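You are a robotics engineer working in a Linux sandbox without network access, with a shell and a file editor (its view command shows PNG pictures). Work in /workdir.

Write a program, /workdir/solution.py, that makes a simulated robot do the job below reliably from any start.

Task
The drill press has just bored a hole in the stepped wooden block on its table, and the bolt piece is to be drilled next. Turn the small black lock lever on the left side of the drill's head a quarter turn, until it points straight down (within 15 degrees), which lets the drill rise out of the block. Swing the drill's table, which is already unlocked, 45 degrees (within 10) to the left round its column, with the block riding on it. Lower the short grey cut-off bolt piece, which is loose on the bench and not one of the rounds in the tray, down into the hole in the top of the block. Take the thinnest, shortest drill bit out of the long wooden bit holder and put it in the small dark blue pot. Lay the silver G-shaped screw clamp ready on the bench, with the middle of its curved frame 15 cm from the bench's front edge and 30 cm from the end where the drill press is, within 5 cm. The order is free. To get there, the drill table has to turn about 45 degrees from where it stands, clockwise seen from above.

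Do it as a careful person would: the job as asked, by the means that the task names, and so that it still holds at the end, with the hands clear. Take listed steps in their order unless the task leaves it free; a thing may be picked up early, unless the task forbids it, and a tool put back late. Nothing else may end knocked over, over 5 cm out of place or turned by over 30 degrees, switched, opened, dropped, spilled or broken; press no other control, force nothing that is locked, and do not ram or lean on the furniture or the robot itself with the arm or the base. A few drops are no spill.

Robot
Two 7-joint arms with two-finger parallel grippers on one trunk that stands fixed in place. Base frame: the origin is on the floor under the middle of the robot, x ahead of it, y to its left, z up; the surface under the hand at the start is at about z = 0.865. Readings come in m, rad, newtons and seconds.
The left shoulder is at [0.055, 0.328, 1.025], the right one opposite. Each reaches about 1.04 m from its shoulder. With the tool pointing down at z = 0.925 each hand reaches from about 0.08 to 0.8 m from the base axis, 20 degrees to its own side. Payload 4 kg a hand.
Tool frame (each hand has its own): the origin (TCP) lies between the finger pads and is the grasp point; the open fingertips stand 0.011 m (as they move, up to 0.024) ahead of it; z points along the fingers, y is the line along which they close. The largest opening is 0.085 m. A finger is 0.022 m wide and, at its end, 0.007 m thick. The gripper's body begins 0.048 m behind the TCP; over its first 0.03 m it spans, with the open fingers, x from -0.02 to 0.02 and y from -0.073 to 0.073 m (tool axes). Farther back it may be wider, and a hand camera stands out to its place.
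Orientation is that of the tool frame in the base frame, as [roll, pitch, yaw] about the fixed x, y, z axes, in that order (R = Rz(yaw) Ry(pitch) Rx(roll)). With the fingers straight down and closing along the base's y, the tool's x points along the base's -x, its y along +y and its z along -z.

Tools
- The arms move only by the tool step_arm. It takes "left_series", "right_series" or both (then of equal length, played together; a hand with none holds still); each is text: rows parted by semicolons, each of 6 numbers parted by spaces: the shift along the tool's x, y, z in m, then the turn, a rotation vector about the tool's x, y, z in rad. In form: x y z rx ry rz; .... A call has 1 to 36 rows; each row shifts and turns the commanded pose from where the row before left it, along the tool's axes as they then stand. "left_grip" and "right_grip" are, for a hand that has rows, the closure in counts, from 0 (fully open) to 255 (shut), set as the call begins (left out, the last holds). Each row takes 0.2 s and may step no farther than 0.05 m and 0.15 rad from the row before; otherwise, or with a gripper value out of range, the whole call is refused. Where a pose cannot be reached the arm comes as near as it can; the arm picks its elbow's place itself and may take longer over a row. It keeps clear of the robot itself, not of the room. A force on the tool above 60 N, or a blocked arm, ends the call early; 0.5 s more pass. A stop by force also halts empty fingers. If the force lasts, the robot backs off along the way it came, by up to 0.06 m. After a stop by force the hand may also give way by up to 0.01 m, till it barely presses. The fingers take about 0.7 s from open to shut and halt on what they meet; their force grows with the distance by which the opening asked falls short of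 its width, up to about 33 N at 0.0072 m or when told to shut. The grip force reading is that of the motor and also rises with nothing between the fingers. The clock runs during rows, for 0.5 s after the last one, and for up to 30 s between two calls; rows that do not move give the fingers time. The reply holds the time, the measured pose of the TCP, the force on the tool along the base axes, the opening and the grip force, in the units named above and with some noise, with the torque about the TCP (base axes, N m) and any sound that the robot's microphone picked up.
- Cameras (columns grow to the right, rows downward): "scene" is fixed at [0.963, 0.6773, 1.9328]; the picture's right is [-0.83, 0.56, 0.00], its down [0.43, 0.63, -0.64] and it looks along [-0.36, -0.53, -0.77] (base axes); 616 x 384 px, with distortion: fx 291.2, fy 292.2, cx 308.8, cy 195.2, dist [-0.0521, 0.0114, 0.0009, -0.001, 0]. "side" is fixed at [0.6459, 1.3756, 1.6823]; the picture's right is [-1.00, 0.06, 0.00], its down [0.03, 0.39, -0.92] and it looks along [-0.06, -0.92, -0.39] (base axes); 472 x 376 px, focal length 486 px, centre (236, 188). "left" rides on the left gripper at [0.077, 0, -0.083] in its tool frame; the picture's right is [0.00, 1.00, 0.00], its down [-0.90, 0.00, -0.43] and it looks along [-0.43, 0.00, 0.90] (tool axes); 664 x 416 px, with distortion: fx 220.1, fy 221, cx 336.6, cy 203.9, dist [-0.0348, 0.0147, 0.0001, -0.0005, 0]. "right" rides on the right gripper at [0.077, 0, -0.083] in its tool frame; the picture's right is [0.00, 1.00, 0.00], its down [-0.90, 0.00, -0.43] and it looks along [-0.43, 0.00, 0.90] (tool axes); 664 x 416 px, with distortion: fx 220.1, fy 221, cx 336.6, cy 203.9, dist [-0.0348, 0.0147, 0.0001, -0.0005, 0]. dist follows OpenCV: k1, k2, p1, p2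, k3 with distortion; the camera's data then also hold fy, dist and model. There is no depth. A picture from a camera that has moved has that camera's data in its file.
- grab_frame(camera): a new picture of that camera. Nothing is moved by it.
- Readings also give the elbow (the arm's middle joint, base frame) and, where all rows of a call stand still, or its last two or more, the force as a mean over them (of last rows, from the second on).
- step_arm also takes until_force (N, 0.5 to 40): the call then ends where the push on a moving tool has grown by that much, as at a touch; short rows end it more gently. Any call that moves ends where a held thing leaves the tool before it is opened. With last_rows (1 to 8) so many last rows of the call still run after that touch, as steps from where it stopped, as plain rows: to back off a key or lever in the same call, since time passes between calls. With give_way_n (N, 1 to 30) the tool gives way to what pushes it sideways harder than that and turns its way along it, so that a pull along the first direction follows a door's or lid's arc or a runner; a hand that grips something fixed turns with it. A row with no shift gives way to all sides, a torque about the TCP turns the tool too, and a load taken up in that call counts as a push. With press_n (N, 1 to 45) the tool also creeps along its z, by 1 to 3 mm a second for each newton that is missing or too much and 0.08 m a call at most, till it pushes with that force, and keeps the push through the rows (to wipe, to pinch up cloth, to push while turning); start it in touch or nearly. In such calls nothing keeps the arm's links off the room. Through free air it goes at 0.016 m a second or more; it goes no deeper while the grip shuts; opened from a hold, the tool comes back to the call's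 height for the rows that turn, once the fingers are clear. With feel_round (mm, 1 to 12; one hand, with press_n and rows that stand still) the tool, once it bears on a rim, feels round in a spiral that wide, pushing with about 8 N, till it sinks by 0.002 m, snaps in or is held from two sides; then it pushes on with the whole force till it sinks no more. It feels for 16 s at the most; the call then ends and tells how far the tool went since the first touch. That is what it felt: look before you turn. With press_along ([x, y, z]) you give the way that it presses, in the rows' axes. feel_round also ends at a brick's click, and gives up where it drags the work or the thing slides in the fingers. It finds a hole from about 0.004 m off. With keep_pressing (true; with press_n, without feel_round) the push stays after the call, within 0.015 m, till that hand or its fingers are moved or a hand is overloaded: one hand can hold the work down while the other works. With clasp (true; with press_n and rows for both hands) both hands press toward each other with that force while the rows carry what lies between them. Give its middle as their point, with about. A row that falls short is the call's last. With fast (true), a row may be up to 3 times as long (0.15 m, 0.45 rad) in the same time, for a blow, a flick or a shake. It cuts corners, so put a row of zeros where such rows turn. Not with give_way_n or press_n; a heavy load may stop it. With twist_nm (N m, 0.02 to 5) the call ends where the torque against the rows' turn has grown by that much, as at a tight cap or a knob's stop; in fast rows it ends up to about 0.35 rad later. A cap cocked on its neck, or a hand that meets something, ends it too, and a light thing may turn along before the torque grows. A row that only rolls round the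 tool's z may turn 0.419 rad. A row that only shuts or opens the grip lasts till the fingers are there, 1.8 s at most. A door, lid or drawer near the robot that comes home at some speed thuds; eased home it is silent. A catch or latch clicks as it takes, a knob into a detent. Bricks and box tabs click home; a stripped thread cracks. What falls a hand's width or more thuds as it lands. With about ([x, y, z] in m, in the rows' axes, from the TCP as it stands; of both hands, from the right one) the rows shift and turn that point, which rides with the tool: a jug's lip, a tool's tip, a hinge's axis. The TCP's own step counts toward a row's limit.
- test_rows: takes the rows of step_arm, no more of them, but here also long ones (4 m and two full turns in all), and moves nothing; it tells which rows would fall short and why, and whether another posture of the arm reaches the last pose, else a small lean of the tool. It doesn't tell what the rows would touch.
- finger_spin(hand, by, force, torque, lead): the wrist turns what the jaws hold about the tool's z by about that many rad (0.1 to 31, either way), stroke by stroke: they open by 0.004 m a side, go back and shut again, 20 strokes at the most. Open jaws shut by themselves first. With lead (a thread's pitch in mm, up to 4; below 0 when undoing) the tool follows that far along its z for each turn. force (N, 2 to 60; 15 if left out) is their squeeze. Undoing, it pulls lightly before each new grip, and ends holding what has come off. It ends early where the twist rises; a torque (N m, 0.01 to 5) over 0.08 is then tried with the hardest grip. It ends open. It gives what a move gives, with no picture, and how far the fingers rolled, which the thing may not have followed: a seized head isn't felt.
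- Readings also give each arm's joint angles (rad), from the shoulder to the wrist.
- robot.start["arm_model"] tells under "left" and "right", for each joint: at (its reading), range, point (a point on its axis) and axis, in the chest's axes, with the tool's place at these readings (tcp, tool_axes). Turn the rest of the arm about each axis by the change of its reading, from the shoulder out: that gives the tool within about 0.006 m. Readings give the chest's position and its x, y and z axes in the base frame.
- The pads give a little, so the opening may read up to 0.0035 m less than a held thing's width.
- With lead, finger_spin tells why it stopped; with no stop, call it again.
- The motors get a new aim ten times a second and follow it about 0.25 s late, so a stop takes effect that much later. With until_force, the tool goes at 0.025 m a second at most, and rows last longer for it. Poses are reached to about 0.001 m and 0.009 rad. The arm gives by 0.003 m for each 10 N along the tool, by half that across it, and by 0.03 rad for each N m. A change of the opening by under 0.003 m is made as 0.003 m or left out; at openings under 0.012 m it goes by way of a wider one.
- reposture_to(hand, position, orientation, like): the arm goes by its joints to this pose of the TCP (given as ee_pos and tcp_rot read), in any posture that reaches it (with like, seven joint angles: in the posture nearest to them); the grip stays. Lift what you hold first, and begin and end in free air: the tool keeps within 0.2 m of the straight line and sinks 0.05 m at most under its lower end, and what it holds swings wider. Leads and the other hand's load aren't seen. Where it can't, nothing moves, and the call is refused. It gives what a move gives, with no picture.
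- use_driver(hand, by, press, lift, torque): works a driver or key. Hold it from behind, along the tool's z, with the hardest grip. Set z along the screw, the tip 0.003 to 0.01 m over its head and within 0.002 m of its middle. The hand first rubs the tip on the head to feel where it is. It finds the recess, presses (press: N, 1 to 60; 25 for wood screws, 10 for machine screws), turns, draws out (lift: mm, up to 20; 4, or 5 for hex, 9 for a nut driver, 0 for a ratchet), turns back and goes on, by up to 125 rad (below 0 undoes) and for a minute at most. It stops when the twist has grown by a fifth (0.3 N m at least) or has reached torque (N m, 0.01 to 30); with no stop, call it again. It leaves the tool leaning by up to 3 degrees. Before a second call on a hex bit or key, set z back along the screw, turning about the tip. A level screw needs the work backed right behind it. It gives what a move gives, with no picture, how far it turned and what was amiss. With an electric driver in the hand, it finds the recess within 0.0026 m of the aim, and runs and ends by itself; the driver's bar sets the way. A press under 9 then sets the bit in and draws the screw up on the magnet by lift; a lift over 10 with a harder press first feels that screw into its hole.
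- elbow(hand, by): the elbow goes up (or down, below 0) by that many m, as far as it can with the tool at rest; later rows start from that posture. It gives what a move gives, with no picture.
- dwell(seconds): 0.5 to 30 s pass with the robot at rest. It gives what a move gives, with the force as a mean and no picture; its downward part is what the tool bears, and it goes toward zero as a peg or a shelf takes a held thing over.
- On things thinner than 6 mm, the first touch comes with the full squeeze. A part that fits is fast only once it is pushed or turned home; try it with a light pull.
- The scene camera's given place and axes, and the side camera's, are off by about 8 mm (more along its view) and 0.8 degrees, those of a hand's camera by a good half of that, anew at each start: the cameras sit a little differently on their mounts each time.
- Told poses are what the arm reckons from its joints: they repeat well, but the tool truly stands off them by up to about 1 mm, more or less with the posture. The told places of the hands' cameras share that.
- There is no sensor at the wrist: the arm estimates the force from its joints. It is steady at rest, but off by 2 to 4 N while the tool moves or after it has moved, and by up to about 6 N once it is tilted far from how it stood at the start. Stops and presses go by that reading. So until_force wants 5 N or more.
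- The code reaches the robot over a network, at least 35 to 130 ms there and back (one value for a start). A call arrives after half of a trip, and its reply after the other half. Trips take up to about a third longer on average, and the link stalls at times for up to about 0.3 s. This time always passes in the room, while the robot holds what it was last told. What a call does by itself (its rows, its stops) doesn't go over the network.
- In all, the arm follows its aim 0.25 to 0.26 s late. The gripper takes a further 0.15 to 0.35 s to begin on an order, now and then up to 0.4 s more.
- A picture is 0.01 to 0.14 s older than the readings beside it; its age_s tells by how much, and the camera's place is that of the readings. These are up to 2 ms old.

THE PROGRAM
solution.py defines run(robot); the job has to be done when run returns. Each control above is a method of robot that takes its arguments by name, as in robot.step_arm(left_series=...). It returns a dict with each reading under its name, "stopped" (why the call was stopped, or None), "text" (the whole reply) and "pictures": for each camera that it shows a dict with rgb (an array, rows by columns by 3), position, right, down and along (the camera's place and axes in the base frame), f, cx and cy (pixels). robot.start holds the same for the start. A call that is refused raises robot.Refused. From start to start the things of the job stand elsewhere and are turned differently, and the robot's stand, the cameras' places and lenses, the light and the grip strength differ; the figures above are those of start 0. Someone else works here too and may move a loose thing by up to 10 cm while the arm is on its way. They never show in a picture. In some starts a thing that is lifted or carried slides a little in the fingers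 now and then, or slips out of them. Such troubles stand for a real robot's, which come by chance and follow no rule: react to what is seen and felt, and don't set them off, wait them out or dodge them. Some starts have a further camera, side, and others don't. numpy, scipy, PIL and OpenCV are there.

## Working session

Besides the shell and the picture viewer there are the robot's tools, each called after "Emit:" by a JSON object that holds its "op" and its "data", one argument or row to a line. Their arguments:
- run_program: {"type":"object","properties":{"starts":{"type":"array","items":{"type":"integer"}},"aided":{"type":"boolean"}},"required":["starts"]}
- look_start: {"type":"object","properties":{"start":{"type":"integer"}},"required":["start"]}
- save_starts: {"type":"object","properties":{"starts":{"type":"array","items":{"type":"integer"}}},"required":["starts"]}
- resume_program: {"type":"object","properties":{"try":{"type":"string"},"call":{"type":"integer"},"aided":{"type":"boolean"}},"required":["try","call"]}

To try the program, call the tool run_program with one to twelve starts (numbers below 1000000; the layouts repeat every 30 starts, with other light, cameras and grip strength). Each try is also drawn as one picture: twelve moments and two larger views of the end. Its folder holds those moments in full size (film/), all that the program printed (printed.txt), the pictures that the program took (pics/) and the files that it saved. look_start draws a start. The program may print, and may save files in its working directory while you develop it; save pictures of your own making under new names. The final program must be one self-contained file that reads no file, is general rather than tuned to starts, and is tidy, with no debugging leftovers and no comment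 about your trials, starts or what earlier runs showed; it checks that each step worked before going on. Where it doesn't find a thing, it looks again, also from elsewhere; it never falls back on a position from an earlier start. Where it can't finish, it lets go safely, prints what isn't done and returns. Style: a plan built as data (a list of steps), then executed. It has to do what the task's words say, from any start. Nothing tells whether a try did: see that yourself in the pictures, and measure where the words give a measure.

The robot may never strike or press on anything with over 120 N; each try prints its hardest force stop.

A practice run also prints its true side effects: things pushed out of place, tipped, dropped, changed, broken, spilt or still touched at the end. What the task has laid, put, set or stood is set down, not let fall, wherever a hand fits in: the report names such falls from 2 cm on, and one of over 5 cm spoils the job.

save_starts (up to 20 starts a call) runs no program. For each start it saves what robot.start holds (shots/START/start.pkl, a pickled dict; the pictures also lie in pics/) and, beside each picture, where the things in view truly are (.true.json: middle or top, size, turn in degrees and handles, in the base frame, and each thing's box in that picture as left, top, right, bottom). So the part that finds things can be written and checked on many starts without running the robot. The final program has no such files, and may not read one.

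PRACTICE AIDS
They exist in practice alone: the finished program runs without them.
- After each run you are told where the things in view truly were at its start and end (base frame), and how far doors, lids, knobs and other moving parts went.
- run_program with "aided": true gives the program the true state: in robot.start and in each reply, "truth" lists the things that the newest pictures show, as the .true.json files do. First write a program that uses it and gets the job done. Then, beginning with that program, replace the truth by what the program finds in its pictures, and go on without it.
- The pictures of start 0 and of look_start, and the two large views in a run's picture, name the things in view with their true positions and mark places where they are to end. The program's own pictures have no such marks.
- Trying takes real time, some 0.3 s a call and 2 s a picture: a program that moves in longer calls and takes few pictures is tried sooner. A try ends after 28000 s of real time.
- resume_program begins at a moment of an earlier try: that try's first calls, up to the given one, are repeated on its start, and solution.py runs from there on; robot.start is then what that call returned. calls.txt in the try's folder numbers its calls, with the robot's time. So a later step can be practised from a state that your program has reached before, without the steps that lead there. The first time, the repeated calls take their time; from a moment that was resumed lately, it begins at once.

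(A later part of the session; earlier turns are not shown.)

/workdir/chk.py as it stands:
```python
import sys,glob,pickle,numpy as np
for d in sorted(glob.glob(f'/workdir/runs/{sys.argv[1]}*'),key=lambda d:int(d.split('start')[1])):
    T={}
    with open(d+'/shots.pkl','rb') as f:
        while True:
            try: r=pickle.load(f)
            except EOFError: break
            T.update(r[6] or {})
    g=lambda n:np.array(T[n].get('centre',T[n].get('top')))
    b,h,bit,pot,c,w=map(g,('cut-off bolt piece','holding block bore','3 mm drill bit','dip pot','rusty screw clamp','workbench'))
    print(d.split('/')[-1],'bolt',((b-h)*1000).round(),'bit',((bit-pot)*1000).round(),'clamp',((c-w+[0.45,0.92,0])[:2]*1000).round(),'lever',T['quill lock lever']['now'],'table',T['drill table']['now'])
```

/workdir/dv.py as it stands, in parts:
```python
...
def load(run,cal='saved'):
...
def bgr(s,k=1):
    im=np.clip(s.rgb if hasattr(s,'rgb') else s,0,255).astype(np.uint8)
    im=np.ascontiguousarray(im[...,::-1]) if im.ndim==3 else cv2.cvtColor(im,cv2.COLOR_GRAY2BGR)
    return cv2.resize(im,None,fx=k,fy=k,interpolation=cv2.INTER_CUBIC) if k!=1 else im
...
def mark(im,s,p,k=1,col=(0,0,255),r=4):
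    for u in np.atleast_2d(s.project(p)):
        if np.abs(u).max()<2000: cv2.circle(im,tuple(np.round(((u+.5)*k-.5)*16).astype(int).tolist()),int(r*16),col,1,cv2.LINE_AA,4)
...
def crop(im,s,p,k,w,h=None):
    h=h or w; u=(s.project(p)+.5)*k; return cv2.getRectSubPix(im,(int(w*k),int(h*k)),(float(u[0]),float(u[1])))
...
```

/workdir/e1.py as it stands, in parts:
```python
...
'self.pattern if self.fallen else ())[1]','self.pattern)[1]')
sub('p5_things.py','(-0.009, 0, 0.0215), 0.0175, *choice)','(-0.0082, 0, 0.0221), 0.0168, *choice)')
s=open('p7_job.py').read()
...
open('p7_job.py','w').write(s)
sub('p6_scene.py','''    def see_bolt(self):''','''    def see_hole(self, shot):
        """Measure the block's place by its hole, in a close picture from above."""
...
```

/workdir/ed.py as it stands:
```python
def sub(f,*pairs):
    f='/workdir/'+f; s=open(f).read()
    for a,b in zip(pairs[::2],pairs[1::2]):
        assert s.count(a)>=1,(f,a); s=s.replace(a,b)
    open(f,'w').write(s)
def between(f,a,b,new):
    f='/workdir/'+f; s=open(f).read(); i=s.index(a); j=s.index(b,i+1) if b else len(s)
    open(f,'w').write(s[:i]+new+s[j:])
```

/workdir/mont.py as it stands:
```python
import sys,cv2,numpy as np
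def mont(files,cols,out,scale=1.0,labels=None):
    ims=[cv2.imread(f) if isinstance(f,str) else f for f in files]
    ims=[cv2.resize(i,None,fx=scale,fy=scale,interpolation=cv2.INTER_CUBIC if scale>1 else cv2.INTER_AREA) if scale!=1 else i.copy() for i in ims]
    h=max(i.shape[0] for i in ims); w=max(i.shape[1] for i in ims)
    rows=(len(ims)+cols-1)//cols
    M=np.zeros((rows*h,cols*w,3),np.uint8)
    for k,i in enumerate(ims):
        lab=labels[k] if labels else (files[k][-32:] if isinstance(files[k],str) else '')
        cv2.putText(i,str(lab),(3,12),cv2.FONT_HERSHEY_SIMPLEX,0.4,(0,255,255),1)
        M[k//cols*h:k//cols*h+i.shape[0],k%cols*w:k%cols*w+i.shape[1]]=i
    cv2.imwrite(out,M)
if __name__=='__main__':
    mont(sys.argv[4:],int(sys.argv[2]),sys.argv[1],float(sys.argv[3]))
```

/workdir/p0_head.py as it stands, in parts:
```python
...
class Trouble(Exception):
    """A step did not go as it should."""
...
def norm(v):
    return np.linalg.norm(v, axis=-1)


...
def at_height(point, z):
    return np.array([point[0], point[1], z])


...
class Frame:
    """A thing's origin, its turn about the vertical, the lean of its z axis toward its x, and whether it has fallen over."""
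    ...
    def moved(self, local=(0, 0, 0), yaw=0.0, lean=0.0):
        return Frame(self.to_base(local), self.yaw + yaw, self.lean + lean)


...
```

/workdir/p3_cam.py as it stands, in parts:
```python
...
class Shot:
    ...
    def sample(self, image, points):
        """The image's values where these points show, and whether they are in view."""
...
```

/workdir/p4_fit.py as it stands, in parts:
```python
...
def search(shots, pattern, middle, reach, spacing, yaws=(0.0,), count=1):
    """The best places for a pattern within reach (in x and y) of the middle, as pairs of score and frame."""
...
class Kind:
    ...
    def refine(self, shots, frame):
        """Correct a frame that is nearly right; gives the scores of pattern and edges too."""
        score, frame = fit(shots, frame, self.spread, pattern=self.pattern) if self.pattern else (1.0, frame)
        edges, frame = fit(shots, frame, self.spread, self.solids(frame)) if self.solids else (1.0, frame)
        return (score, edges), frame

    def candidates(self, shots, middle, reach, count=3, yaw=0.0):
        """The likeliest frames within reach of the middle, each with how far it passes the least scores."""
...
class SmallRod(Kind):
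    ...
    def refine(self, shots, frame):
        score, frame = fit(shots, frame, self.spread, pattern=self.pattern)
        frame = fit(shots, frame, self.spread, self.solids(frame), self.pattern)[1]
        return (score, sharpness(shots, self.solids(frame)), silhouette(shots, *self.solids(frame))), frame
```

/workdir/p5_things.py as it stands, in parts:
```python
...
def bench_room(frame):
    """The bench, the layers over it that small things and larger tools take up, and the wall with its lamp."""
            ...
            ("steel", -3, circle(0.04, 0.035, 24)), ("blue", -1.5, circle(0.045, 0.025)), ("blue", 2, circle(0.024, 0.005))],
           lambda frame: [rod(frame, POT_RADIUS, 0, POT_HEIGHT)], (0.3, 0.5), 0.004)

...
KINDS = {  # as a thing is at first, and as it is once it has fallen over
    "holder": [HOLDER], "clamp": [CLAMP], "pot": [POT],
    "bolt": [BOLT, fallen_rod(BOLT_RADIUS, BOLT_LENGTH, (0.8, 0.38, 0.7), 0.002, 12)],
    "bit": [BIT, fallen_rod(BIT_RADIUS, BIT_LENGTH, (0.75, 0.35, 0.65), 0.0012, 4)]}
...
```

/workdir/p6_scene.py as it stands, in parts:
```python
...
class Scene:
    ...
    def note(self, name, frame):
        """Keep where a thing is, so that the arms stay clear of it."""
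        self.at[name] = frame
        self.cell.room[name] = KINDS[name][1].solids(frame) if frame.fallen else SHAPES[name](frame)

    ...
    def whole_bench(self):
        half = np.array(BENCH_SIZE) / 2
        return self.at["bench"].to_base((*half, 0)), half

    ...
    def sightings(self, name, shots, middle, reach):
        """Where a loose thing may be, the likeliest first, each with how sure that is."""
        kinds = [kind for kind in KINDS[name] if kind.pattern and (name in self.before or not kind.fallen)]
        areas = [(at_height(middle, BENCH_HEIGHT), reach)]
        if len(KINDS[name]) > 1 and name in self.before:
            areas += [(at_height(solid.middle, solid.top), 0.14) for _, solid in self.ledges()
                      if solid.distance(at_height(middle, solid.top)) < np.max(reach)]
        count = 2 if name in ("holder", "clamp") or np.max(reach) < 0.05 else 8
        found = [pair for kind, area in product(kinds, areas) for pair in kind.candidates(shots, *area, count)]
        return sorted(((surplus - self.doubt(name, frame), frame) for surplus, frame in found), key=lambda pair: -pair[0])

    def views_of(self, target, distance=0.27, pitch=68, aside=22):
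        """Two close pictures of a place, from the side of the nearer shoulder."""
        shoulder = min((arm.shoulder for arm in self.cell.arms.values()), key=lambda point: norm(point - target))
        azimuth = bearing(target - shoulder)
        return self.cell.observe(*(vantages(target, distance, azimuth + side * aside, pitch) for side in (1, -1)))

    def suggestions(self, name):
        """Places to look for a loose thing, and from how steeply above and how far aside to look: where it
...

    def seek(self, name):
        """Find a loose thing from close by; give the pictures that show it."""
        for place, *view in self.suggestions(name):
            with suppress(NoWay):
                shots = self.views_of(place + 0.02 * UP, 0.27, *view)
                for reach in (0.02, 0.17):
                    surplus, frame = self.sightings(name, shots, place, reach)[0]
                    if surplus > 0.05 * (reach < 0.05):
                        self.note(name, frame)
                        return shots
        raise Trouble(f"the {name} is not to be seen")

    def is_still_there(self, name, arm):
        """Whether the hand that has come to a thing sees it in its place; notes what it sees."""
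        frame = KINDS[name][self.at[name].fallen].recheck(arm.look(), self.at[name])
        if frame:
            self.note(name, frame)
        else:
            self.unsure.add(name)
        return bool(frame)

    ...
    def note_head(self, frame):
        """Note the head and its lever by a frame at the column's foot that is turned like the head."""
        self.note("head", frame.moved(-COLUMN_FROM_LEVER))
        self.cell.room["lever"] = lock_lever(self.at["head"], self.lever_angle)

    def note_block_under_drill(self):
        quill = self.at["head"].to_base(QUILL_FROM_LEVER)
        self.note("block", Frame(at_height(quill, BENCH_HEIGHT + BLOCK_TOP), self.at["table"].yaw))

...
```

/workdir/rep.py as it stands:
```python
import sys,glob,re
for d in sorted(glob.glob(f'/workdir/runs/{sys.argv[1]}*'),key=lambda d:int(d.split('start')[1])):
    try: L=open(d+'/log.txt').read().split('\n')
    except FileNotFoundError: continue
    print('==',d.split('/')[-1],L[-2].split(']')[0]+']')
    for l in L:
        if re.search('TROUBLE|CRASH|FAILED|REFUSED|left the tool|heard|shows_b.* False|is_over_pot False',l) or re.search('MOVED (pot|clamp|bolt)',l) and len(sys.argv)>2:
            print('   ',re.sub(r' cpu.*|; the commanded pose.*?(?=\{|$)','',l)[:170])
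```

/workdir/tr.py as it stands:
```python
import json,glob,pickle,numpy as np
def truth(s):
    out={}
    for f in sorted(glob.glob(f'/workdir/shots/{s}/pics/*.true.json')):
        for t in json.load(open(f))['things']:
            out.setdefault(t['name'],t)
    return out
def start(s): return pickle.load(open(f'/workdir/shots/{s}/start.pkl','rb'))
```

```bash
cd /workdir && python chk.py 046; python rep.py 046; grep -E "sightings bolt|note bolt|best_hold|TROUBLE|=====|MOVED|note table" runs/046_start5/log.txt | sed 's/ cpu.*//' | cut -c1-180 | awk '!s[$0]++' | head -70; echo; grep -E "sightings bolt|note bolt|best_hold|TROUBLE|=====|MOVED|shows|sightings pot" runs/046_start10/log.txt | sed 's/ cpu.*//' | cut -c1-180 | head -50
```

```text
046_start2 bolt [ 0. -1. 14.] bit [-8. -5.  6.] clamp [141. 297.] lever -0.0 table 45.4
046_start4 bolt [ 0.  0. 14.] bit [-14.   1.   8.] clamp [140. 297.] lever -0.0 table 45.1
046_start5 bolt [ 0. -1. 14.] bit [ 2.  2. 10.] clamp [142. 290.] lever -0.0 table 45.5
046_start6 bolt [ 0.  0. 14.] bit [-13.  -3.   7.] clamp [140. 293.] lever 0.5 table 44.3
046_start10 bolt [ 0.  0. 14.] bit [-9. -5.  6.] clamp [142. 292.] lever -0.0 table 44.7
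== 046_start2 [228 449s]
== 046_start4 [252 506s]
== 046_start5 [344 682s]
    [101 212s] TROUBLE neither arm finds a clear way to the bolt
    [133 281s] TROUBLE neither arm finds a clear way to the bolt
    [307 620s] TROUBLE the clamp did not come between the fingers
== 046_start6 [233 444s]
    [192 371s]   recheck FAILED
    [192 371s] TROUBLE the clamp is no longer where it was seen
== 046_start10 [312 555s]
    [248 453s]   shows_bit False
[0 0s] ===== find the bench
[4 2s] ===== find the things
[41 64s]   note table [ 0.8319 -0.3978  0.865 ] 0.1  err [0.9 2.2] now 0.0
[41 64s]   sightings bolt n=9 -0.34@[1.055 0.217 0.865] -0.38@[1.053 0.31  0.865] -0.43@[1.089 0.398 0.865]
[41 64s]   note bolt [1.055  0.2166 0.865 ] 0.0  
[41 64s] ===== turn the lock lever down
[71 143s] ===== have the bolt within reach
[79 156s]   sightings bolt n=2 -0.42@[1.059 0.218 0.865] -0.75@[1.039 0.194 0.865]
[79 156s]   sightings bolt n=2 0.17@[1.001 0.102 0.865] 0.04@[1.091 0.377 0.865] -0.09@[0.997 0.166 0.865]
[79 156s]   note bolt [1.0009 0.1025 0.865 ] 0.0  
[79 156s]   note table [ 0.8319 -0.3978  0.865 ] -44.9  err [0.9 2.2] now 0.0
[79 156s]   best_hold bolt None
[79 156s]   note table [ 0.8319 -0.3978  0.865 ] 0.1  err [0.9 2.2] now 0.0
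[86 188s]   MOVED block [ 0.702 -0.411  1.009] -> [ 0.723 -0.329  1.009] tilt None yaw -128.0
[87 190s]   MOVED block [ 0.723 -0.329  1.009] -> [ 0.732 -0.316  1.009] tilt None yaw -135.0
[87 190s]   note table [ 0.8319 -0.3978  0.865 ] -44.9  err [0.9 2.2] now 45.3
[101 212s]   note table [ 0.8319 -0.3978  0.865 ] -44.9  err [0.9 2.2] now 45.3
[101 212s]   best_hold bolt None
[101 212s] TROUBLE neither arm finds a clear way to the bolt
[101 212s] ===== have the bolt within reach
[112 233s]   sightings bolt n=2 -0.28@[1.009 0.11  0.865] -0.75@[1.003 0.081 0.865]
[112 233s]   sightings bolt n=2 0.10@[0.994 0.269 0.865] -0.04@[0.996 0.222 0.865] -0.29@[1.085 0.271 0.865]
[112 233s]   note bolt [0.9939 0.269  0.865 ] 0.0  
[112 233s]   note table [ 0.8319 -0.3978  0.865 ] -44.9  err [0.9 2.2] now 45.3
[112 233s]   best_hold bolt None
[117 257s]   MOVED block [ 0.732 -0.316  1.009] -> [ 0.701 -0.393  1.009] tilt None yaw -98.0
[118 258s]   MOVED block [ 0.701 -0.393  1.009] -> [ 0.701 -0.41   1.009] tilt None yaw -90.0
[118 258s]   note table [ 0.8319 -0.3978  0.865 ] 0.1  err [0.9 2.2] now 0.5
[133 281s]   note table [ 0.8319 -0.3978  0.865 ] 0.1  err [0.9 2.2] now 0.5
[133 281s]   best_hold bolt None
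[133 281s] TROUBLE neither arm finds a clear way to the bolt
[133 281s] ===== have the bolt within reach
[145 304s]   sightings bolt n=2 -1.34@[0.981 0.283 0.865] -1.34@[0.981 0.255 0.865]
[145 304s]   sightings bolt n=2 -0.01@[0.944 0.437 0.865] -0.17@[1.056 0.339 0.865] -0.20@[1.086 0.279 0.865]
[153 318s]   sightings bolt n=2 -0.32@[0.999 0.268 0.865] -1.66@[0.98  0.281 0.865]
[153 318s]   sightings bolt n=2 -0.31@[0.94  0.43  0.865] -0.44@[1.057 0.237 0.865] -0.45@[0.926 0.399 0.865]
[153 318s]   sightings bolt n=9 -0.10@[0.563 0.032 0.865] -0.15@[0.562 0.106 0.865] -0.33@[1.055 0.217 0.865]
[161 337s]   sightings bolt n=2 -0.07@[0.562 0.036 0.865] -0.74@[0.594 0.015 0.865]
[161 337s]   sightings bolt n=2 0.02@[ 0.513 -0.108  0.865] -0.07@[0.562 0.036 0.865] -0.33@[0.64  0.057 0.865]
[161 337s]   note bolt [ 0.5132 -0.108   0.865 ] 0.0  err [-0.8  9. ] true [ 0.514 -0.117  0.878] yaw -27.0 tilt 0
[161 337s]   note table [ 0.8319 -0.3978  0.865 ] -44.9  err [0.9 2.2] now 0.5
[161 337s]   best_hold bolt None
[161 337s]   note table [ 0.8319 -0.3978  0.865 ] 0.1  err [0.9 2.2] now 0.5
[161 337s]   best_hold bolt ('left', 50, 0)
[166 353s]   note bolt [ 0.5145 -0.1146  0.865 ] 0.0  err [0.5 2.4] true [ 0.514 -0.117  0.878] yaw -27.0 tilt 0
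[169 358s]   note bolt [ 0.5143 -0.1149  0.865 ] 0.0  err [0.3 2.1] true [ 0.514 -0.117  0.878] yaw -27.0 tilt 0
[178 377s]   note bolt [ 0.5459 -0.2331  0.865 ] 0.0  err [ 0.9 -0.1] true [ 0.545 -0.233  0.879] yaw -111.0 tilt 0
[180 379s] ===== have the bolt within reach
[190 393s]   sightings bolt n=2 0.28@[ 0.545 -0.231  0.865] -0.09@[ 0.547 -0.231  0.865]F -0.76@[ 0.569 -0.245  0.865]
[190 393s]   note bolt [ 0.5452 -0.2307  0.865 ] 0.0  err [0.2 2.3] true [ 0.545 -0.233  0.878] yaw -111.0 tilt 0
[190 393s]   note table [ 0.8319 -0.3978  0.865 ] -44.9  err [0.9 2.2] now 0.5
[190 393s]   best_hold bolt ('right', 50, 0)
[190 393s]   note table [ 0.8319 -0.3978  0.865 ] 0.1  err [0.9 2.2] now 0.5
[190 393s] ===== swing the table
[198 428s]   MOVED block [ 0.701 -0.41   1.009] -> [ 0.723 -0.328  1.009] tilt None yaw -128.0
[199 430s]   MOVED block [ 0.723 -0.328  1.009] -> [ 0.732 -0.315  1.009] tilt None yaw -135.0
[199 430s]   note table [ 0.8319 -0.3978  0.865 ] -44.9  err [0.9 2.2] now 45.5
[213 456s]   note table [ 0.8319 -0.3978  0.865 ] -44.9  err [0.9 2.2] now 45.5
[213 456s] ===== lower the bolt into the hole
[213 456s]   best_hold bolt ('right', 50, 0)
[218 465s]   note bolt [ 0.5449 -0.2314  0.865 ] 0.0  err [-0.1  1.6] true [ 0.545 -0.233  0.878] yaw -111.0 tilt 0
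[221 472s]   note bolt [ 0.5455 -0.231   0.865 ] 0.0  err [0.5 2. ] true [ 0.545 -0.233  0.878] yaw -111.0 tilt 0
[235 515s]   MOVED block [ 0.729 -0.31   1.009] -> [ 0.734 -0.315  1.009] tilt None yaw -137.0
[235 515s]   note bolt [ 0.7328 -0.3138  1.009 ] -44.8  err [-1.2  2.2] true [ 0.734 -0.316  1.039] yaw -99.0 tilt 1
[236 516s]   MOVED bolt [ 0.734 -0.316  1.039] -> [ 0.734 -0.316  1.023] tilt 0 yaw -95.0
[246 527s]   note table [ 0.8319 -0.3978  0.865 ] -44.9  err [0.9 2.2] now 45.5
[246 527s] ===== put the bit in the pot
[265 557s]   best_hold bit ('left', 42, 0)
[282 585s]   MOVED bit [0.885 0.262 0.908] -> [0.886 0.262 0.9  ] tilt 180 yaw 56.0
[292 596s] ===== lay the clamp ready

[0 0s] ===== find the bench
[4 2s] ===== find the things
[39 59s]   sightings pot n=9 -0.01@[0.856 0.923 0.865] -0.05@[0.853 0.916 0.865] -0.10@[0.563 0.642 0.865]
[39 59s]   sightings bolt n=9 0.13@[0.396 0.07  0.865] -0.08@[0.514 0.283 0.865] -0.21@[0.513 0.354 0.865]
[39 59s]   note bolt [0.3962 0.0703 0.865 ] 0.0  err [1.2 1.3] true [0.395 0.069 0.878] yaw -165.0 tilt 0
[39 59s] ===== turn the lock lever down
[67 127s] ===== have the bolt within reach
[75 140s]   sightings bolt n=2 0.24@[0.396 0.069 0.865] -0.75@[0.414 0.042 0.865]
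[75 140s]   note bolt [0.3956 0.0695 0.865 ] 0.0  err [0.6 0.5] true [0.395 0.069 0.878] yaw -165.0 tilt 0
[75 140s]   best_hold bolt ('left', 50, 0)
[75 140s] ===== swing the table
[82 169s]   MOVED block [ 0.652 -0.161  1.009] -> [ 0.672 -0.08   1.009] tilt None yaw -127.0
[83 171s]   MOVED block [ 0.672 -0.08   1.009] -> [ 0.681 -0.067  1.009] tilt None yaw -135.0
[96 194s] ===== lower the bolt into the hole
[96 194s]   best_hold bolt ('left', 50, 0)
[101 204s]   note bolt [0.3954 0.0696 0.865 ] 0.0  err [0.4 0.6] true [0.395 0.069 0.878] yaw -165.0 tilt 0
[104 210s]   note bolt [0.3957 0.0696 0.865 ] 0.0  err [0.7 0.6] true [0.395 0.069 0.878] yaw -165.0 tilt 0
[117 252s]   MOVED block [ 0.68  -0.061  1.009] -> [ 0.683 -0.067  1.009] tilt None yaw -136.0
[117 252s]   note bolt [ 0.6829 -0.0664  1.009 ] -44.7  err [-0.1  0.6] true [ 0.683 -0.067  1.04 ] yaw -112.0 tilt 0
[118 253s]   MOVED bolt [ 0.683 -0.067  1.04 ] -> [ 0.69  -0.066  1.023] tilt 0 yaw -103.0
[118 253s]   MOVED block [ 0.683 -0.067  1.009] -> [ 0.69  -0.066  1.009] tilt None yaw -136.0
[128 265s]   shows_bolt True
[128 265s] ===== put the bit in the pot
[136 279s]   sightings pot n=2 -0.12@[0.854 0.927 0.865]
[136 279s]   sightings pot n=2 -0.10@[1.    1.12  0.865] -0.12@[0.854 0.926 0.865] -0.13@[0.773 0.743 0.865]
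[144 293s]   sightings pot n=2 -0.09@[0.854 0.935 0.865]
[144 293s]   sightings pot n=2 -0.09@[0.854 0.935 0.865] -0.11@[1.009 1.107 0.865] -0.27@[0.885 0.742 0.865]
[144 293s]   sightings pot n=9 -0.07@[0.852 0.955 0.865] -0.10@[0.563 0.642 0.865] -0.15@[0.844 0.902 0.865]
[152 310s]   sightings pot n=2 -0.09@[0.848 0.94  0.865]
[152 310s]   sightings pot n=2 -0.09@[0.848 0.94  0.865] -0.11@[1.002 1.124 0.865] -0.23@[0.717 1.031 0.865]
[160 320s]   sightings pot n=2 -0.09@[0.547 0.626 0.865] -0.19@[0.575 0.646 0.865]
[160 320s]   sightings pot n=2 -0.09@[0.547 0.626 0.865] -0.19@[0.575 0.646 0.865] -0.25@[0.542 0.574 0.865]
[168 331s]   sightings pot n=2 -0.09@[0.858 0.921 0.865] -0.09@[0.858 0.921 0.865]
[168 331s]   sightings pot n=2 -0.09@[0.859 0.921 0.865] -0.18@[0.773 0.742 0.865] -0.18@[0.856 0.761 0.865]
[204 386s]   sightings pot n=9 0.07@[1.057 0.251 0.865] -0.22@[0.817 0.91  0.865] -0.28@[0.978 0.845 0.865]
[212 397s]   sightings pot n=2 0.05@[1.058 0.251 0.865]
[212 397s]   sightings pot n=2 0.05@[1.058 0.251 0.865] -0.13@[1.094 0.116 0.865] -0.15@[1.082 0.125 0.865]
[220 407s]   best_hold bit ('left', 42, 0)
[238 443s]   MOVED bit [1.056 0.25  0.906] -> [1.047 0.246 0.896] tilt 151 yaw 41.0
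[248 453s]   sightings pot n=2 0.09@[1.057 0.252 0.865]
[248 453s]   shows_bit False
[256 461s]   shows_bit True
[256 461s] ===== lay the clamp ready
[283 503s]   best_hold clamp ('left', 90, 0.0)
[310 550s] ===== get the hands clear
```

```bash
cd /workdir && cat > t45.py <<'E'
from dv import *
S=load('046_start5'); num=lambda s:int(s.tag.split()[0])
print([s.tag for s in S if num(s)<165])
rows=[]
def row(sh,p,w=60,h=50,k=2):
    ims=[]
    for s in sh:
        im=bgr(s,k); mark(im,s,np.array(p),k,r=2); mark(im,s,np.array(p)+[0,0,.027],k,(0,255,0),2); ims.append(crop(im,s,np.array(p)+[0,0,.013],k,w,h))
    return ims
pk=lambda a,b:[s for s in S if a<=num(s)<=b]
true=[.514,-.117,.865]
sv=[s for s in pk(0,41) if s.sample(s.light,np.array([true]))[1][0]]
ims=row(sv,true,90,70)+row(pk(155,161),true,90,70)+row(pk(73,79),[1.001,.1025,.865],90,70)+row(pk(104,112),[.994,.269,.865],90,70)
ims+=[ims[0]*0]*(-len(ims)%6); cv2.imwrite('v.png',np.vstack([np.hstack(ims[i:i+6]) for i in range(0,len(ims),6)])); print(len(sv))
E
python t45.py
```

```text
['2 find_bench', '4 find_bench', '15 survey', '19 survey', '23 survey', '27 survey', '33 survey', '37 survey', '41 survey', '47 turn_lever/see_head', '51 turn_lever/see_head', '67 turn_lever/see_head', '71 turn_lever/see_head', '75 free_bolt/see_bolt/seek/views_of', '79 free_bolt/see_bolt/seek/views_of', '95 free_bolt/push_table/see_table', '101 free_bolt/push_table/see_table', '108 free_bolt/see_bolt/seek/views_of', '112 free_bolt/see_bolt/seek/views_of', '129 free_bolt/push_table/see_table', '133 free_bolt/push_table/see_table', '141 free_bolt/see_bolt/seek/views_of', '145 free_bolt/see_bolt/seek/views_of', '149 free_bolt/see_bolt/seek/views_of', '153 free_bolt/see_bolt/seek/views_of', '157 free_bolt/see_bolt/seek/views_of', '161 free_bolt/see_bolt/seek/views_of']
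7
```

View /workdir/v.png

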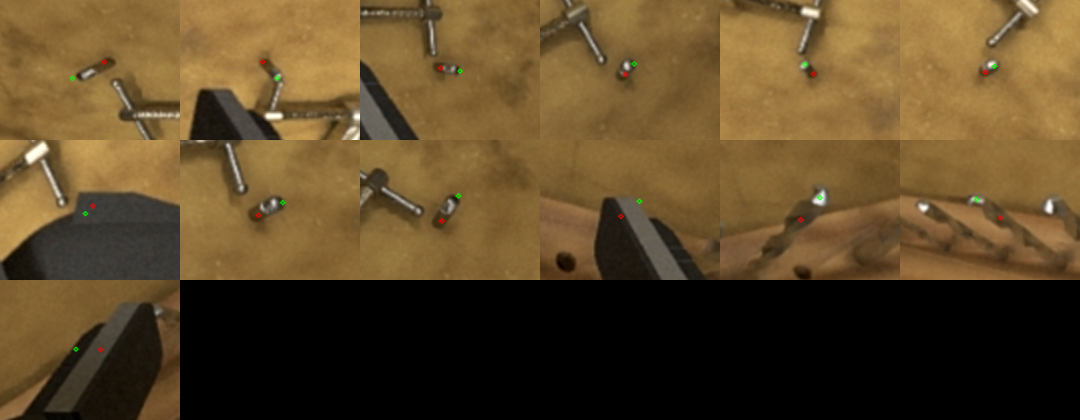

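```bash
cd /workdir && cat > t46.py <<'E'
from dv import *
num=lambda s:int(s.tag.split()[0])
def surveys(run):
    S=load(run); sv=[s for s in S if s.tag.split()[1] in('find_bench','survey')]
    for s in sv: s.mount.error=[t for t in sv if t.hand==s.hand][-1].err
    T={}
    for s in sv: T.update(s.truth or {})
    return sv,T,S
if __name__=='__main__':
  for run in sys.argv[1:]:
    sv,T,S=surveys(run); p=at_height(T['cut-off bolt piece']['centre'],.865); mid=np.array(T['workbench']['top'])
    c=search(sv,BOLT.pattern,mid,np.array(BENCH_SIZE)/2,BOLT.spacing,np.array(BOLT.yaws),30)
    for i,(sc,f) in enumerate(c):
        if i<10 or norm(f.origin-p)<.015:
            s,g=BOLT.refine(sv,f); print(i,'%.2f'%sc,f.origin.round(3),np.round(s,2),'TRUE'*int(norm(f.origin-p)<.015))
E
python t46.py 046_start5
```

```text
0 0.76 [0.25  0.684 0.865] [0.93 0.23 0.15] 
1 0.75 [1.088 0.398 0.865] [0.74 0.12 0.14] 
2 0.74 [1.052 0.312 0.865] [0.78 0.15 0.17] 
3 0.68 [0.25  0.388 0.865] [0.75 0.14 0.28] 
4 0.67 [0.87  0.684 0.865] [0.66 0.34 0.13] 
5 0.65 [0.56  0.106 0.865] [0.67 0.31 0.38] 
6 0.65 [0.562 0.032 0.865] [0.64 0.31 0.65] 
7 0.65 [0.25  0.266 0.865] [0.75 0.27 0.3 ] 
8 0.63 [1.038 0.742 0.865] [ 0.64  0.18 -0.04] 
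9 0.63 [1.052 0.218 0.865] [0.69 0.17 0.21] 
21 0.54 [ 0.514 -0.114  0.865] [0.58 0.47 0.61] TRUE
```

```bash
cd /workdir && cat > t47.py <<'E'
from t46 import *
sv,T,S=surveys('046_start10'); true=np.array([1.056,.251,.865]); ims=[]
pk=lambda a,b:[s for s in S if a<=num(s)<=b]
def row(sh,p):
    sc,f=POT.refine(sh,Frame(np.array(p))); print(len(sh),np.round(sc,2),f.origin)
    for s in sh:
        if s.sample(s.light,f.origin[None]+.02*UP)[1][0] or len(sh)==2:
            im=bgr(s,2); mark(im,s,f.origin,2,r=2); c=crop(im,s,f.origin+.02*UP,2,90,70); cv2.putText(c,str(num(s)),(2,14),0,.5,(0,255,255),1); ims.append(c)
row(sv,true); row(pk(205,212),true); row(pk(240,248),true); row(pk(129,136),[.854,.927,.865]); row(sv,[.856,.923,.865]); row(pk(153,160),[.547,.626,.865])
ims=ims[:24]; ims+=[ims[0]*0]*(-len(ims)%6); cv2.imwrite('v.png',np.vstack([np.hstack(ims[i:i+6]) for i in range(0,len(ims),6)]))
E
python t47.py; grep -h "sightings pot n=9" runs/04[3-6]*/log.txt | sed 's/.*n=9//; s/cpu.*//' | sort -n | head -12; grep -h "sightings pot n=2" runs/04[3-6]*/log.txt | sed 's/.*n=2 //; s/@.*//' | sort -n | tr '\n' ' '
```

```text
9 [0.24 0.64] [1.0601 0.2507 0.865 ]
2 [0.56 0.52] [1.058  0.2508 0.865 ]
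2 [0.5  0.56] [1.0567 0.2514 0.865 ]
2 [0.71 0.35] [0.8543 0.9265 0.865 ]
9 [0.41 0.44] [0.853  0.9161 0.865 ]
2 [0.44 0.41] [0.547 0.626 0.865]
 -0.07@[0.852 0.955 0.865] -0.10@[0.563 0.642 0.865] -0.15@[0.844 0.902 0.865] 
 -0.01@[0.856 0.923 0.865] -0.05@[0.853 0.916 0.865] -0.10@[0.563 0.642 0.865] 
 0.07@[1.057 0.251 0.865] -0.22@[0.817 0.91  0.865] -0.28@[0.978 0.845 0.865] 
 0.08@[0.834 0.1   0.865] 0.02@[0.854 0.623 0.865] -0.05@[0.85  0.651 0.865] 
 0.08@[1.035 0.132 0.865] 0.00@[0.854 0.815 0.865] -0.01@[0.855 0.841 0.865] 
 0.11@[1.005 0.132 0.865] 0.10@[1.005 0.132 0.865] -0.02@[0.852 0.819 0.865] 
 0.13@[0.885 0.262 0.865] -0.04@[0.901 0.708 0.865] -0.07@[0.899 0.663 0.865] 
 0.14@[ 0.777 -0.073  0.865] -0.04@[0.901 0.601 0.865] -0.05@[0.611 0.292 0.865] 
 0.17@[0.874 0.25  0.865] -0.05@[0.901 0.805 0.865] -0.09@[0.899 0.759 0.865] 
 0.17@[1.004 0.076 0.865] 0.06@[1.003 0.076 0.865] 0.03@[0.855 0.616 0.865] 
 0.18@[ 1.004 -0.082  0.865] 0.17@[ 1.004 -0.082  0.865] 0.03@[0.858 0.62  0.865] 
 0.18@[1.01  0.069 0.865] 0.05@[1.01  0.069 0.865] 0.04@[0.855 0.62  0.865] 
-0.12 -0.10 -0.09 -0.09 -0.09 -0.09 -0.09 -0.09 -0.09 -0.09 0.05 0.05 0.09 0.09 0.09 0.10 0.11 0.11 0.11 0.11 0.12 0.12 0.12 0.12 0.12 0.13 0.13 0.13 0.14 0.14 0.14 0.14 0.14 0.14 0.14 0.15 0.15 0.15 0.15 0.15 0.15 0.15 0.16 0.16 0.16 0.16 0.16 0.16 0.18 0.20 0.20 
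```

View /workdir/v.png

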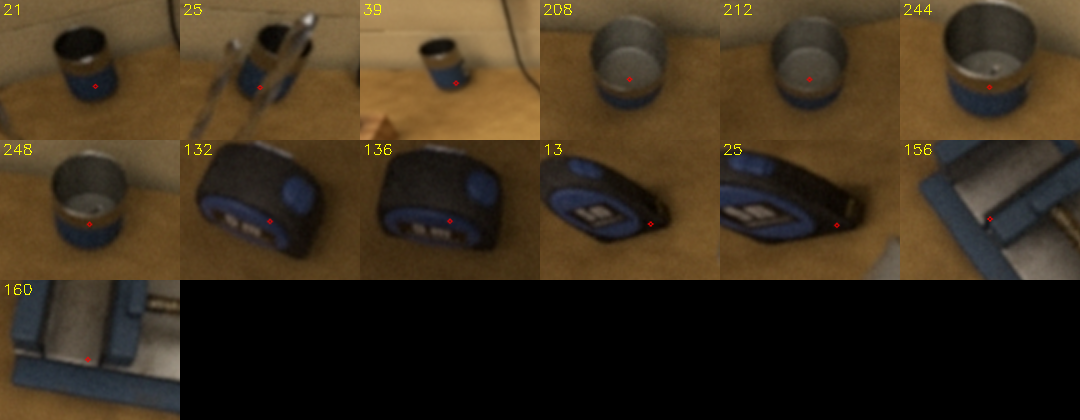

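```bash
cd /workdir && python - <<'E'
from ed import *
sub('p6_scene.py','''        count = 2 if name in ("holder", "clamp") or np.max(reach) < 0.05 else 8
        found = [pair for kind, area in product(kinds, areas) for pair in kind.candidates(shots, *area, count)]
''','''        found = [pair for kind, (place, span) in product(kinds, areas)
                 for pair in kind.candidates(shots, place, span, 2 + int(40 * np.max(span)) * (name not in ("holder", "clamp")))]
''')
between('p6_scene.py','    def seek(self, name):','    def is_still_there','''    def seek(self, name):
        """Find a loose thing in close pictures that are aimed at it; give those."""
        for place, *view in self.suggestions(name):
            with suppress(NoWay):
                for _ in range(3):
                    shots = self.views_of(place + 0.02 * UP, 0.27, *view)
                    for reach in (0.02, 0.17):
                        surplus, frame = self.sightings(name, shots, place, reach)[0]
                        aimed = norm((frame.origin - place)[:2]) < 0.04
                        if aimed and surplus > 0.05 * (reach < 0.05):
                            self.note(name, frame)
                            return shots
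                    if aimed or surplus < -0.08:
                        break
                    place = frame.origin
        raise Trouble(f"the {name} is not to be seen")

''')
sub('p5_things.py','(0.3, 0.5), 0.004)','(0.3, 0.47), 0.004)')
E
grep -n "BENCH_SIZE =" p*.py; cat > t48.py <<'E'
from t46 import *
import tr
class R: pass
def scene(run):
    sv,T,S=surveys(run); n=int(run.split('start')[1]); r=R(); r.start=tr.start(n%30); j=Job(r); j.surveys=sv
    B=j.at['bench']=Frame(np.array(T['workbench']['top'])-[.45,.92,0]); j.cell.room.update(bench_room(B)); d=B.moved((0.581,0.08,0))
    j.note('drill',d); j.note('table',d); j.note_head(d); j.note_block_under_drill(); return j,sv,T,S
if __name__=='__main__':
  for run in sys.argv[1:]:
    j,sv,T,S=scene(run); out=run
    for name,nm in (('holder',0),('clamp',0),('pot','dip pot'),('bolt','cut-off bolt piece')):
        t=time.process_time(); c=j.sightings(name,sv,*j.whole_bench()); j.note(name,c[0][1])
        if nm:
            ok=[norm((f.origin-T[nm]['centre'])[:2])<.02 for _,f in c]
            out+='  %s true %s false %.2f (%.0fs)'%(name,'%.2f'%c[ok.index(True)][0] if True in ok else None,c[ok.index(False)][0],time.process_time()-t)
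    print(out,flush=True)
E
python t48.py 046_start5 046_start10 046_start2 046_start4 046_start6 045_start25 045_start26 & python t48.py 045_start27 045_start28 045_start29 044_start18 044_start20 044_start21 044_start23; wait
```

```text
p5_things.py:6:BENCH_SIZE = (0.9, 1.44)
045_start27  pot true 0.12 false 0.05 (5s)  bolt true 0.04 false -0.24 (7s)
046_start5  pot true 0.16 false -0.01 (6s)  bolt true -0.17 false -0.20 (7s)
045_start28  pot true 0.26 false -0.01 (5s)  bolt true 0.10 false -0.19 (7s)
046_start10  pot true 0.03 false 0.03 (6s)  bolt true 0.12 false -0.25 (7s)
045_start29  pot true 0.28 false 0.00 (6s)  bolt true 0.21 false -0.18 (7s)
046_start2  pot true 0.13 false 0.01 (6s)  bolt true 0.14 false -0.26 (7s)
044_start18  pot true 0.26 false -0.02 (6s)  bolt true 0.11 false -0.26 (8s)
046_start4  pot true 0.22 false 0.10 (6s)  bolt true 0.09 false -0.29 (8s)
044_start20  pot true 0.26 false 0.01 (6s)  bolt true 0.03 false -0.29 (8s)
046_start6  pot true 0.08 false 0.02 (6s)  bolt true 0.19 false -0.21 (8s)
044_start21  pot true 0.23 false -0.01 (6s)  bolt true 0.11 false -0.17 (8s)
045_start25  pot true 0.19 false 0.07 (6s)  bolt true 0.12 false -0.15 (8s)
044_start23  pot true 0.17 false 0.01 (6s)  bolt true 0.25 false -0.30 (8s)
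045_start26  pot true 0.18 false 0.07 (7s)  bolt true 0.19 false -0.28 (8s)
```

```bash
cd /workdir && sed -i 's/(0.3, 0.47), 0.004)/(0.3, 0.48), 0.004)/' p5_things.py && grep -h "MOVED bolt\|DROPPING\|left the tool" runs/020_start16/log.txt runs/021_start66/log.txt | cut -c1-160; grep -l "bolt slipped" runs/*/log.txt | while read f; do echo $f $(grep -c DROPPING $f) $(grep -A0 "left the tool" $f | sed 's/ F .*//' | tr '\n' ' '); done; cat > t49.py <<'E'
from t46 import *
S=load('020_start16'); ims=[]; kind=KINDS['bolt'][1]
for a,b in zip(S,S[1:]):
    t=(b.truth or {}).get('cut-off bolt piece')
    if not t or t['centre'][2]<0.95 or t['tilt']<60 or a.tag.split()[1]!=b.tag.split()[1] or a.hand!=b.hand or 'views_of' not in a.tag and 'see_table' not in a.tag: continue
    p=np.array(t['centre'])
    if max(norm(s.place-p) for s in(a,b))>0.4 or not all(s.sample(s.light,p[None])[1][0] for s in (a,b)): continue
    z=round(p[2]-0.00475,3); fr=Frame(at_height(p,z),t['yaw']+90,fallen=True); sc,f=kind.refine([a,b],fr); print(a.tag,b.tag.split()[0],p,np.round(sc,2))
    if len(ims)<12:
        for s in(a,b): ims.append(crop(bgr(s,2),s,p,2,90,70))
ims+=[ims[0]*0]*(-len(ims)%6); cv2.imwrite('v.png',np.vstack([np.hstack(ims[i:i+6]) for i in range(0,len(ims),6)]))
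E
python t49.py
```

```text
[114 229s] DROPPING bolt table [ 0.6909 -0.0226  1.025 ]
[483 948s]   MOVED bolt [ 0.669 -0.021  0.992] -> [ 0.583 -0.127  0.992] tilt 90 yaw 108.0
[484 950s]   MOVED bolt [ 0.583 -0.127  0.992] -> [ 0.575 -0.152  0.992] tilt 90 yaw 115.0
[126 352s]   MOVED bolt [ 0.674 -0.158  1.042] -> [ 0.67  -0.161  1.039] tilt 90 yaw 8.0
[482 1081s]   MOVED bolt [ 0.67  -0.161  1.039] -> [ 0.677 -0.153  1.039] tilt 90 yaw 4.0
[536 1170s] step l [0.835  0.4722 0.9887] F [-0.8 -0.8  2. ] w 0.0029 f28  stopped in row 3 (left hand): the held thing left the tool; the commanded pose is now
runs/017_start23/log.txt 0 [110 209s] step r [ 0.5234 -0.2947 1.0451]
runs/019_start39/log.txt 0 [113 229s] step l [ 0.4861 -0.086 1.0269]
runs/020_start12/log.txt 5 [306 528s] step l [0.8339 0.4169 0.9048] -- [506 836s] step l [0.4008 0.2818 0.9366] -- [538 888s] step l [0.4454 0.2779 0.9497] -- [568 940s] step l [0.4385 0.308 0.9365] -- [598 991s] step l [0.4377 0.3202 0.9357] -- [630 1043s] step l [0.4616 0.3134 0.9437] -- [660 1095s] step l [0.4354 0.3406 0.9311] -- [690 1145s] step l [0.4373 0.3529 0.9359]
runs/020_start16/log.txt 1
runs/021_start64/log.txt 0 [134 330s] step r [ 0.6223 -0.3234 1.0623]
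runs/034_start14/log.txt 0 [169 358s] step r [ 0.5456 -0.1851 0.9863]
runs/043_start16/log.txt 0 [114 244s] step l [ 0.4856 -0.049 1.005 ] -- [264 548s] step l [0.589 0.2343 1.0365] -- [288 586s] step l [0.6054 0.2276 0.9329]
132 free_bolt/see_bolt/seek/views_of 136 [ 0.669 -0.021  0.992] [0.38 0.27 0.19]
136 free_bolt/see_bolt/seek/views_of 140 [ 0.669 -0.021  0.992] [0.38 0.4  0.32]
140 free_bolt/see_bolt/seek/views_of 144 [ 0.669 -0.021  0.992] [0.47 0.4  0.39]
184 free_bolt/see_bolt/seek/views_of 188 [ 0.669 -0.021  0.992] [ 0.63  0.19 -0.36]
204 free_bolt/see_bolt/seek/views_of 208 [ 0.669 -0.021  0.992] [0.55 0.35 0.23]
218 free_bolt/see_bolt/seek/views_of 222 [ 0.669 -0.021  0.992] [ 0.55  0.23 -0.13]
268 free_bolt/see_bolt/seek/views_of 273 [ 0.669 -0.021  0.992] [0.55 0.29 0.16]
316 free_bolt/see_bolt/seek/views_of 320 [ 0.669 -0.021  0.992] [ 0.63  0.22 -0.31]
349 free_bolt/see_bolt/seek/views_of 356 [ 0.669 -0.021  0.992] [0.52 0.43 0.27]
398 free_bolt/see_bolt/seek/views_of 401 [ 0.669 -0.021  0.992] [ 0.6   0.15 -0.15]
414 free_bolt/see_bolt/seek/views_of 418 [ 0.669 -0.021  0.992] [ 0.63  0.29 -0.21]
427 free_bolt/see_bolt/seek/views_of 432 [ 0.669 -0.021  0.992] [0.47 0.38 0.2 ]
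475 free_bolt/see_bolt/seek/views_of 478 [ 0.669 -0.021  0.992] [0.66 0.21 0.31]
491 free_bolt/push_table/see_table 495 [ 0.575 -0.152  0.992] [0.66 0.38 0.43]
499 free_bolt/see_bolt/seek/views_of 503 [ 0.575 -0.152  0.992] [0.58 0.32 0.3 ]
509 free_bolt/see_bolt/seek/views_of 514 [ 0.575 -0.152  0.992] [0.57 0.39 0.3 ]
559 free_bolt/see_bolt/seek/views_of 563 [ 0.575 -0.152  0.992] [0.47 0.44 0.29]
563 free_bolt/see_bolt/seek/views_of 567 [ 0.575 -0.152  0.992] [0.45 0.42 0.29]
567 free_bolt/see_bolt/seek/views_of 571 [ 0.575 -0.152  0.992] [0.44 0.19 0.24]
578 free_bolt/see_bolt/seek/views_of 581 [ 0.575 -0.152  0.992] [0.64 0.39 0.46]
```

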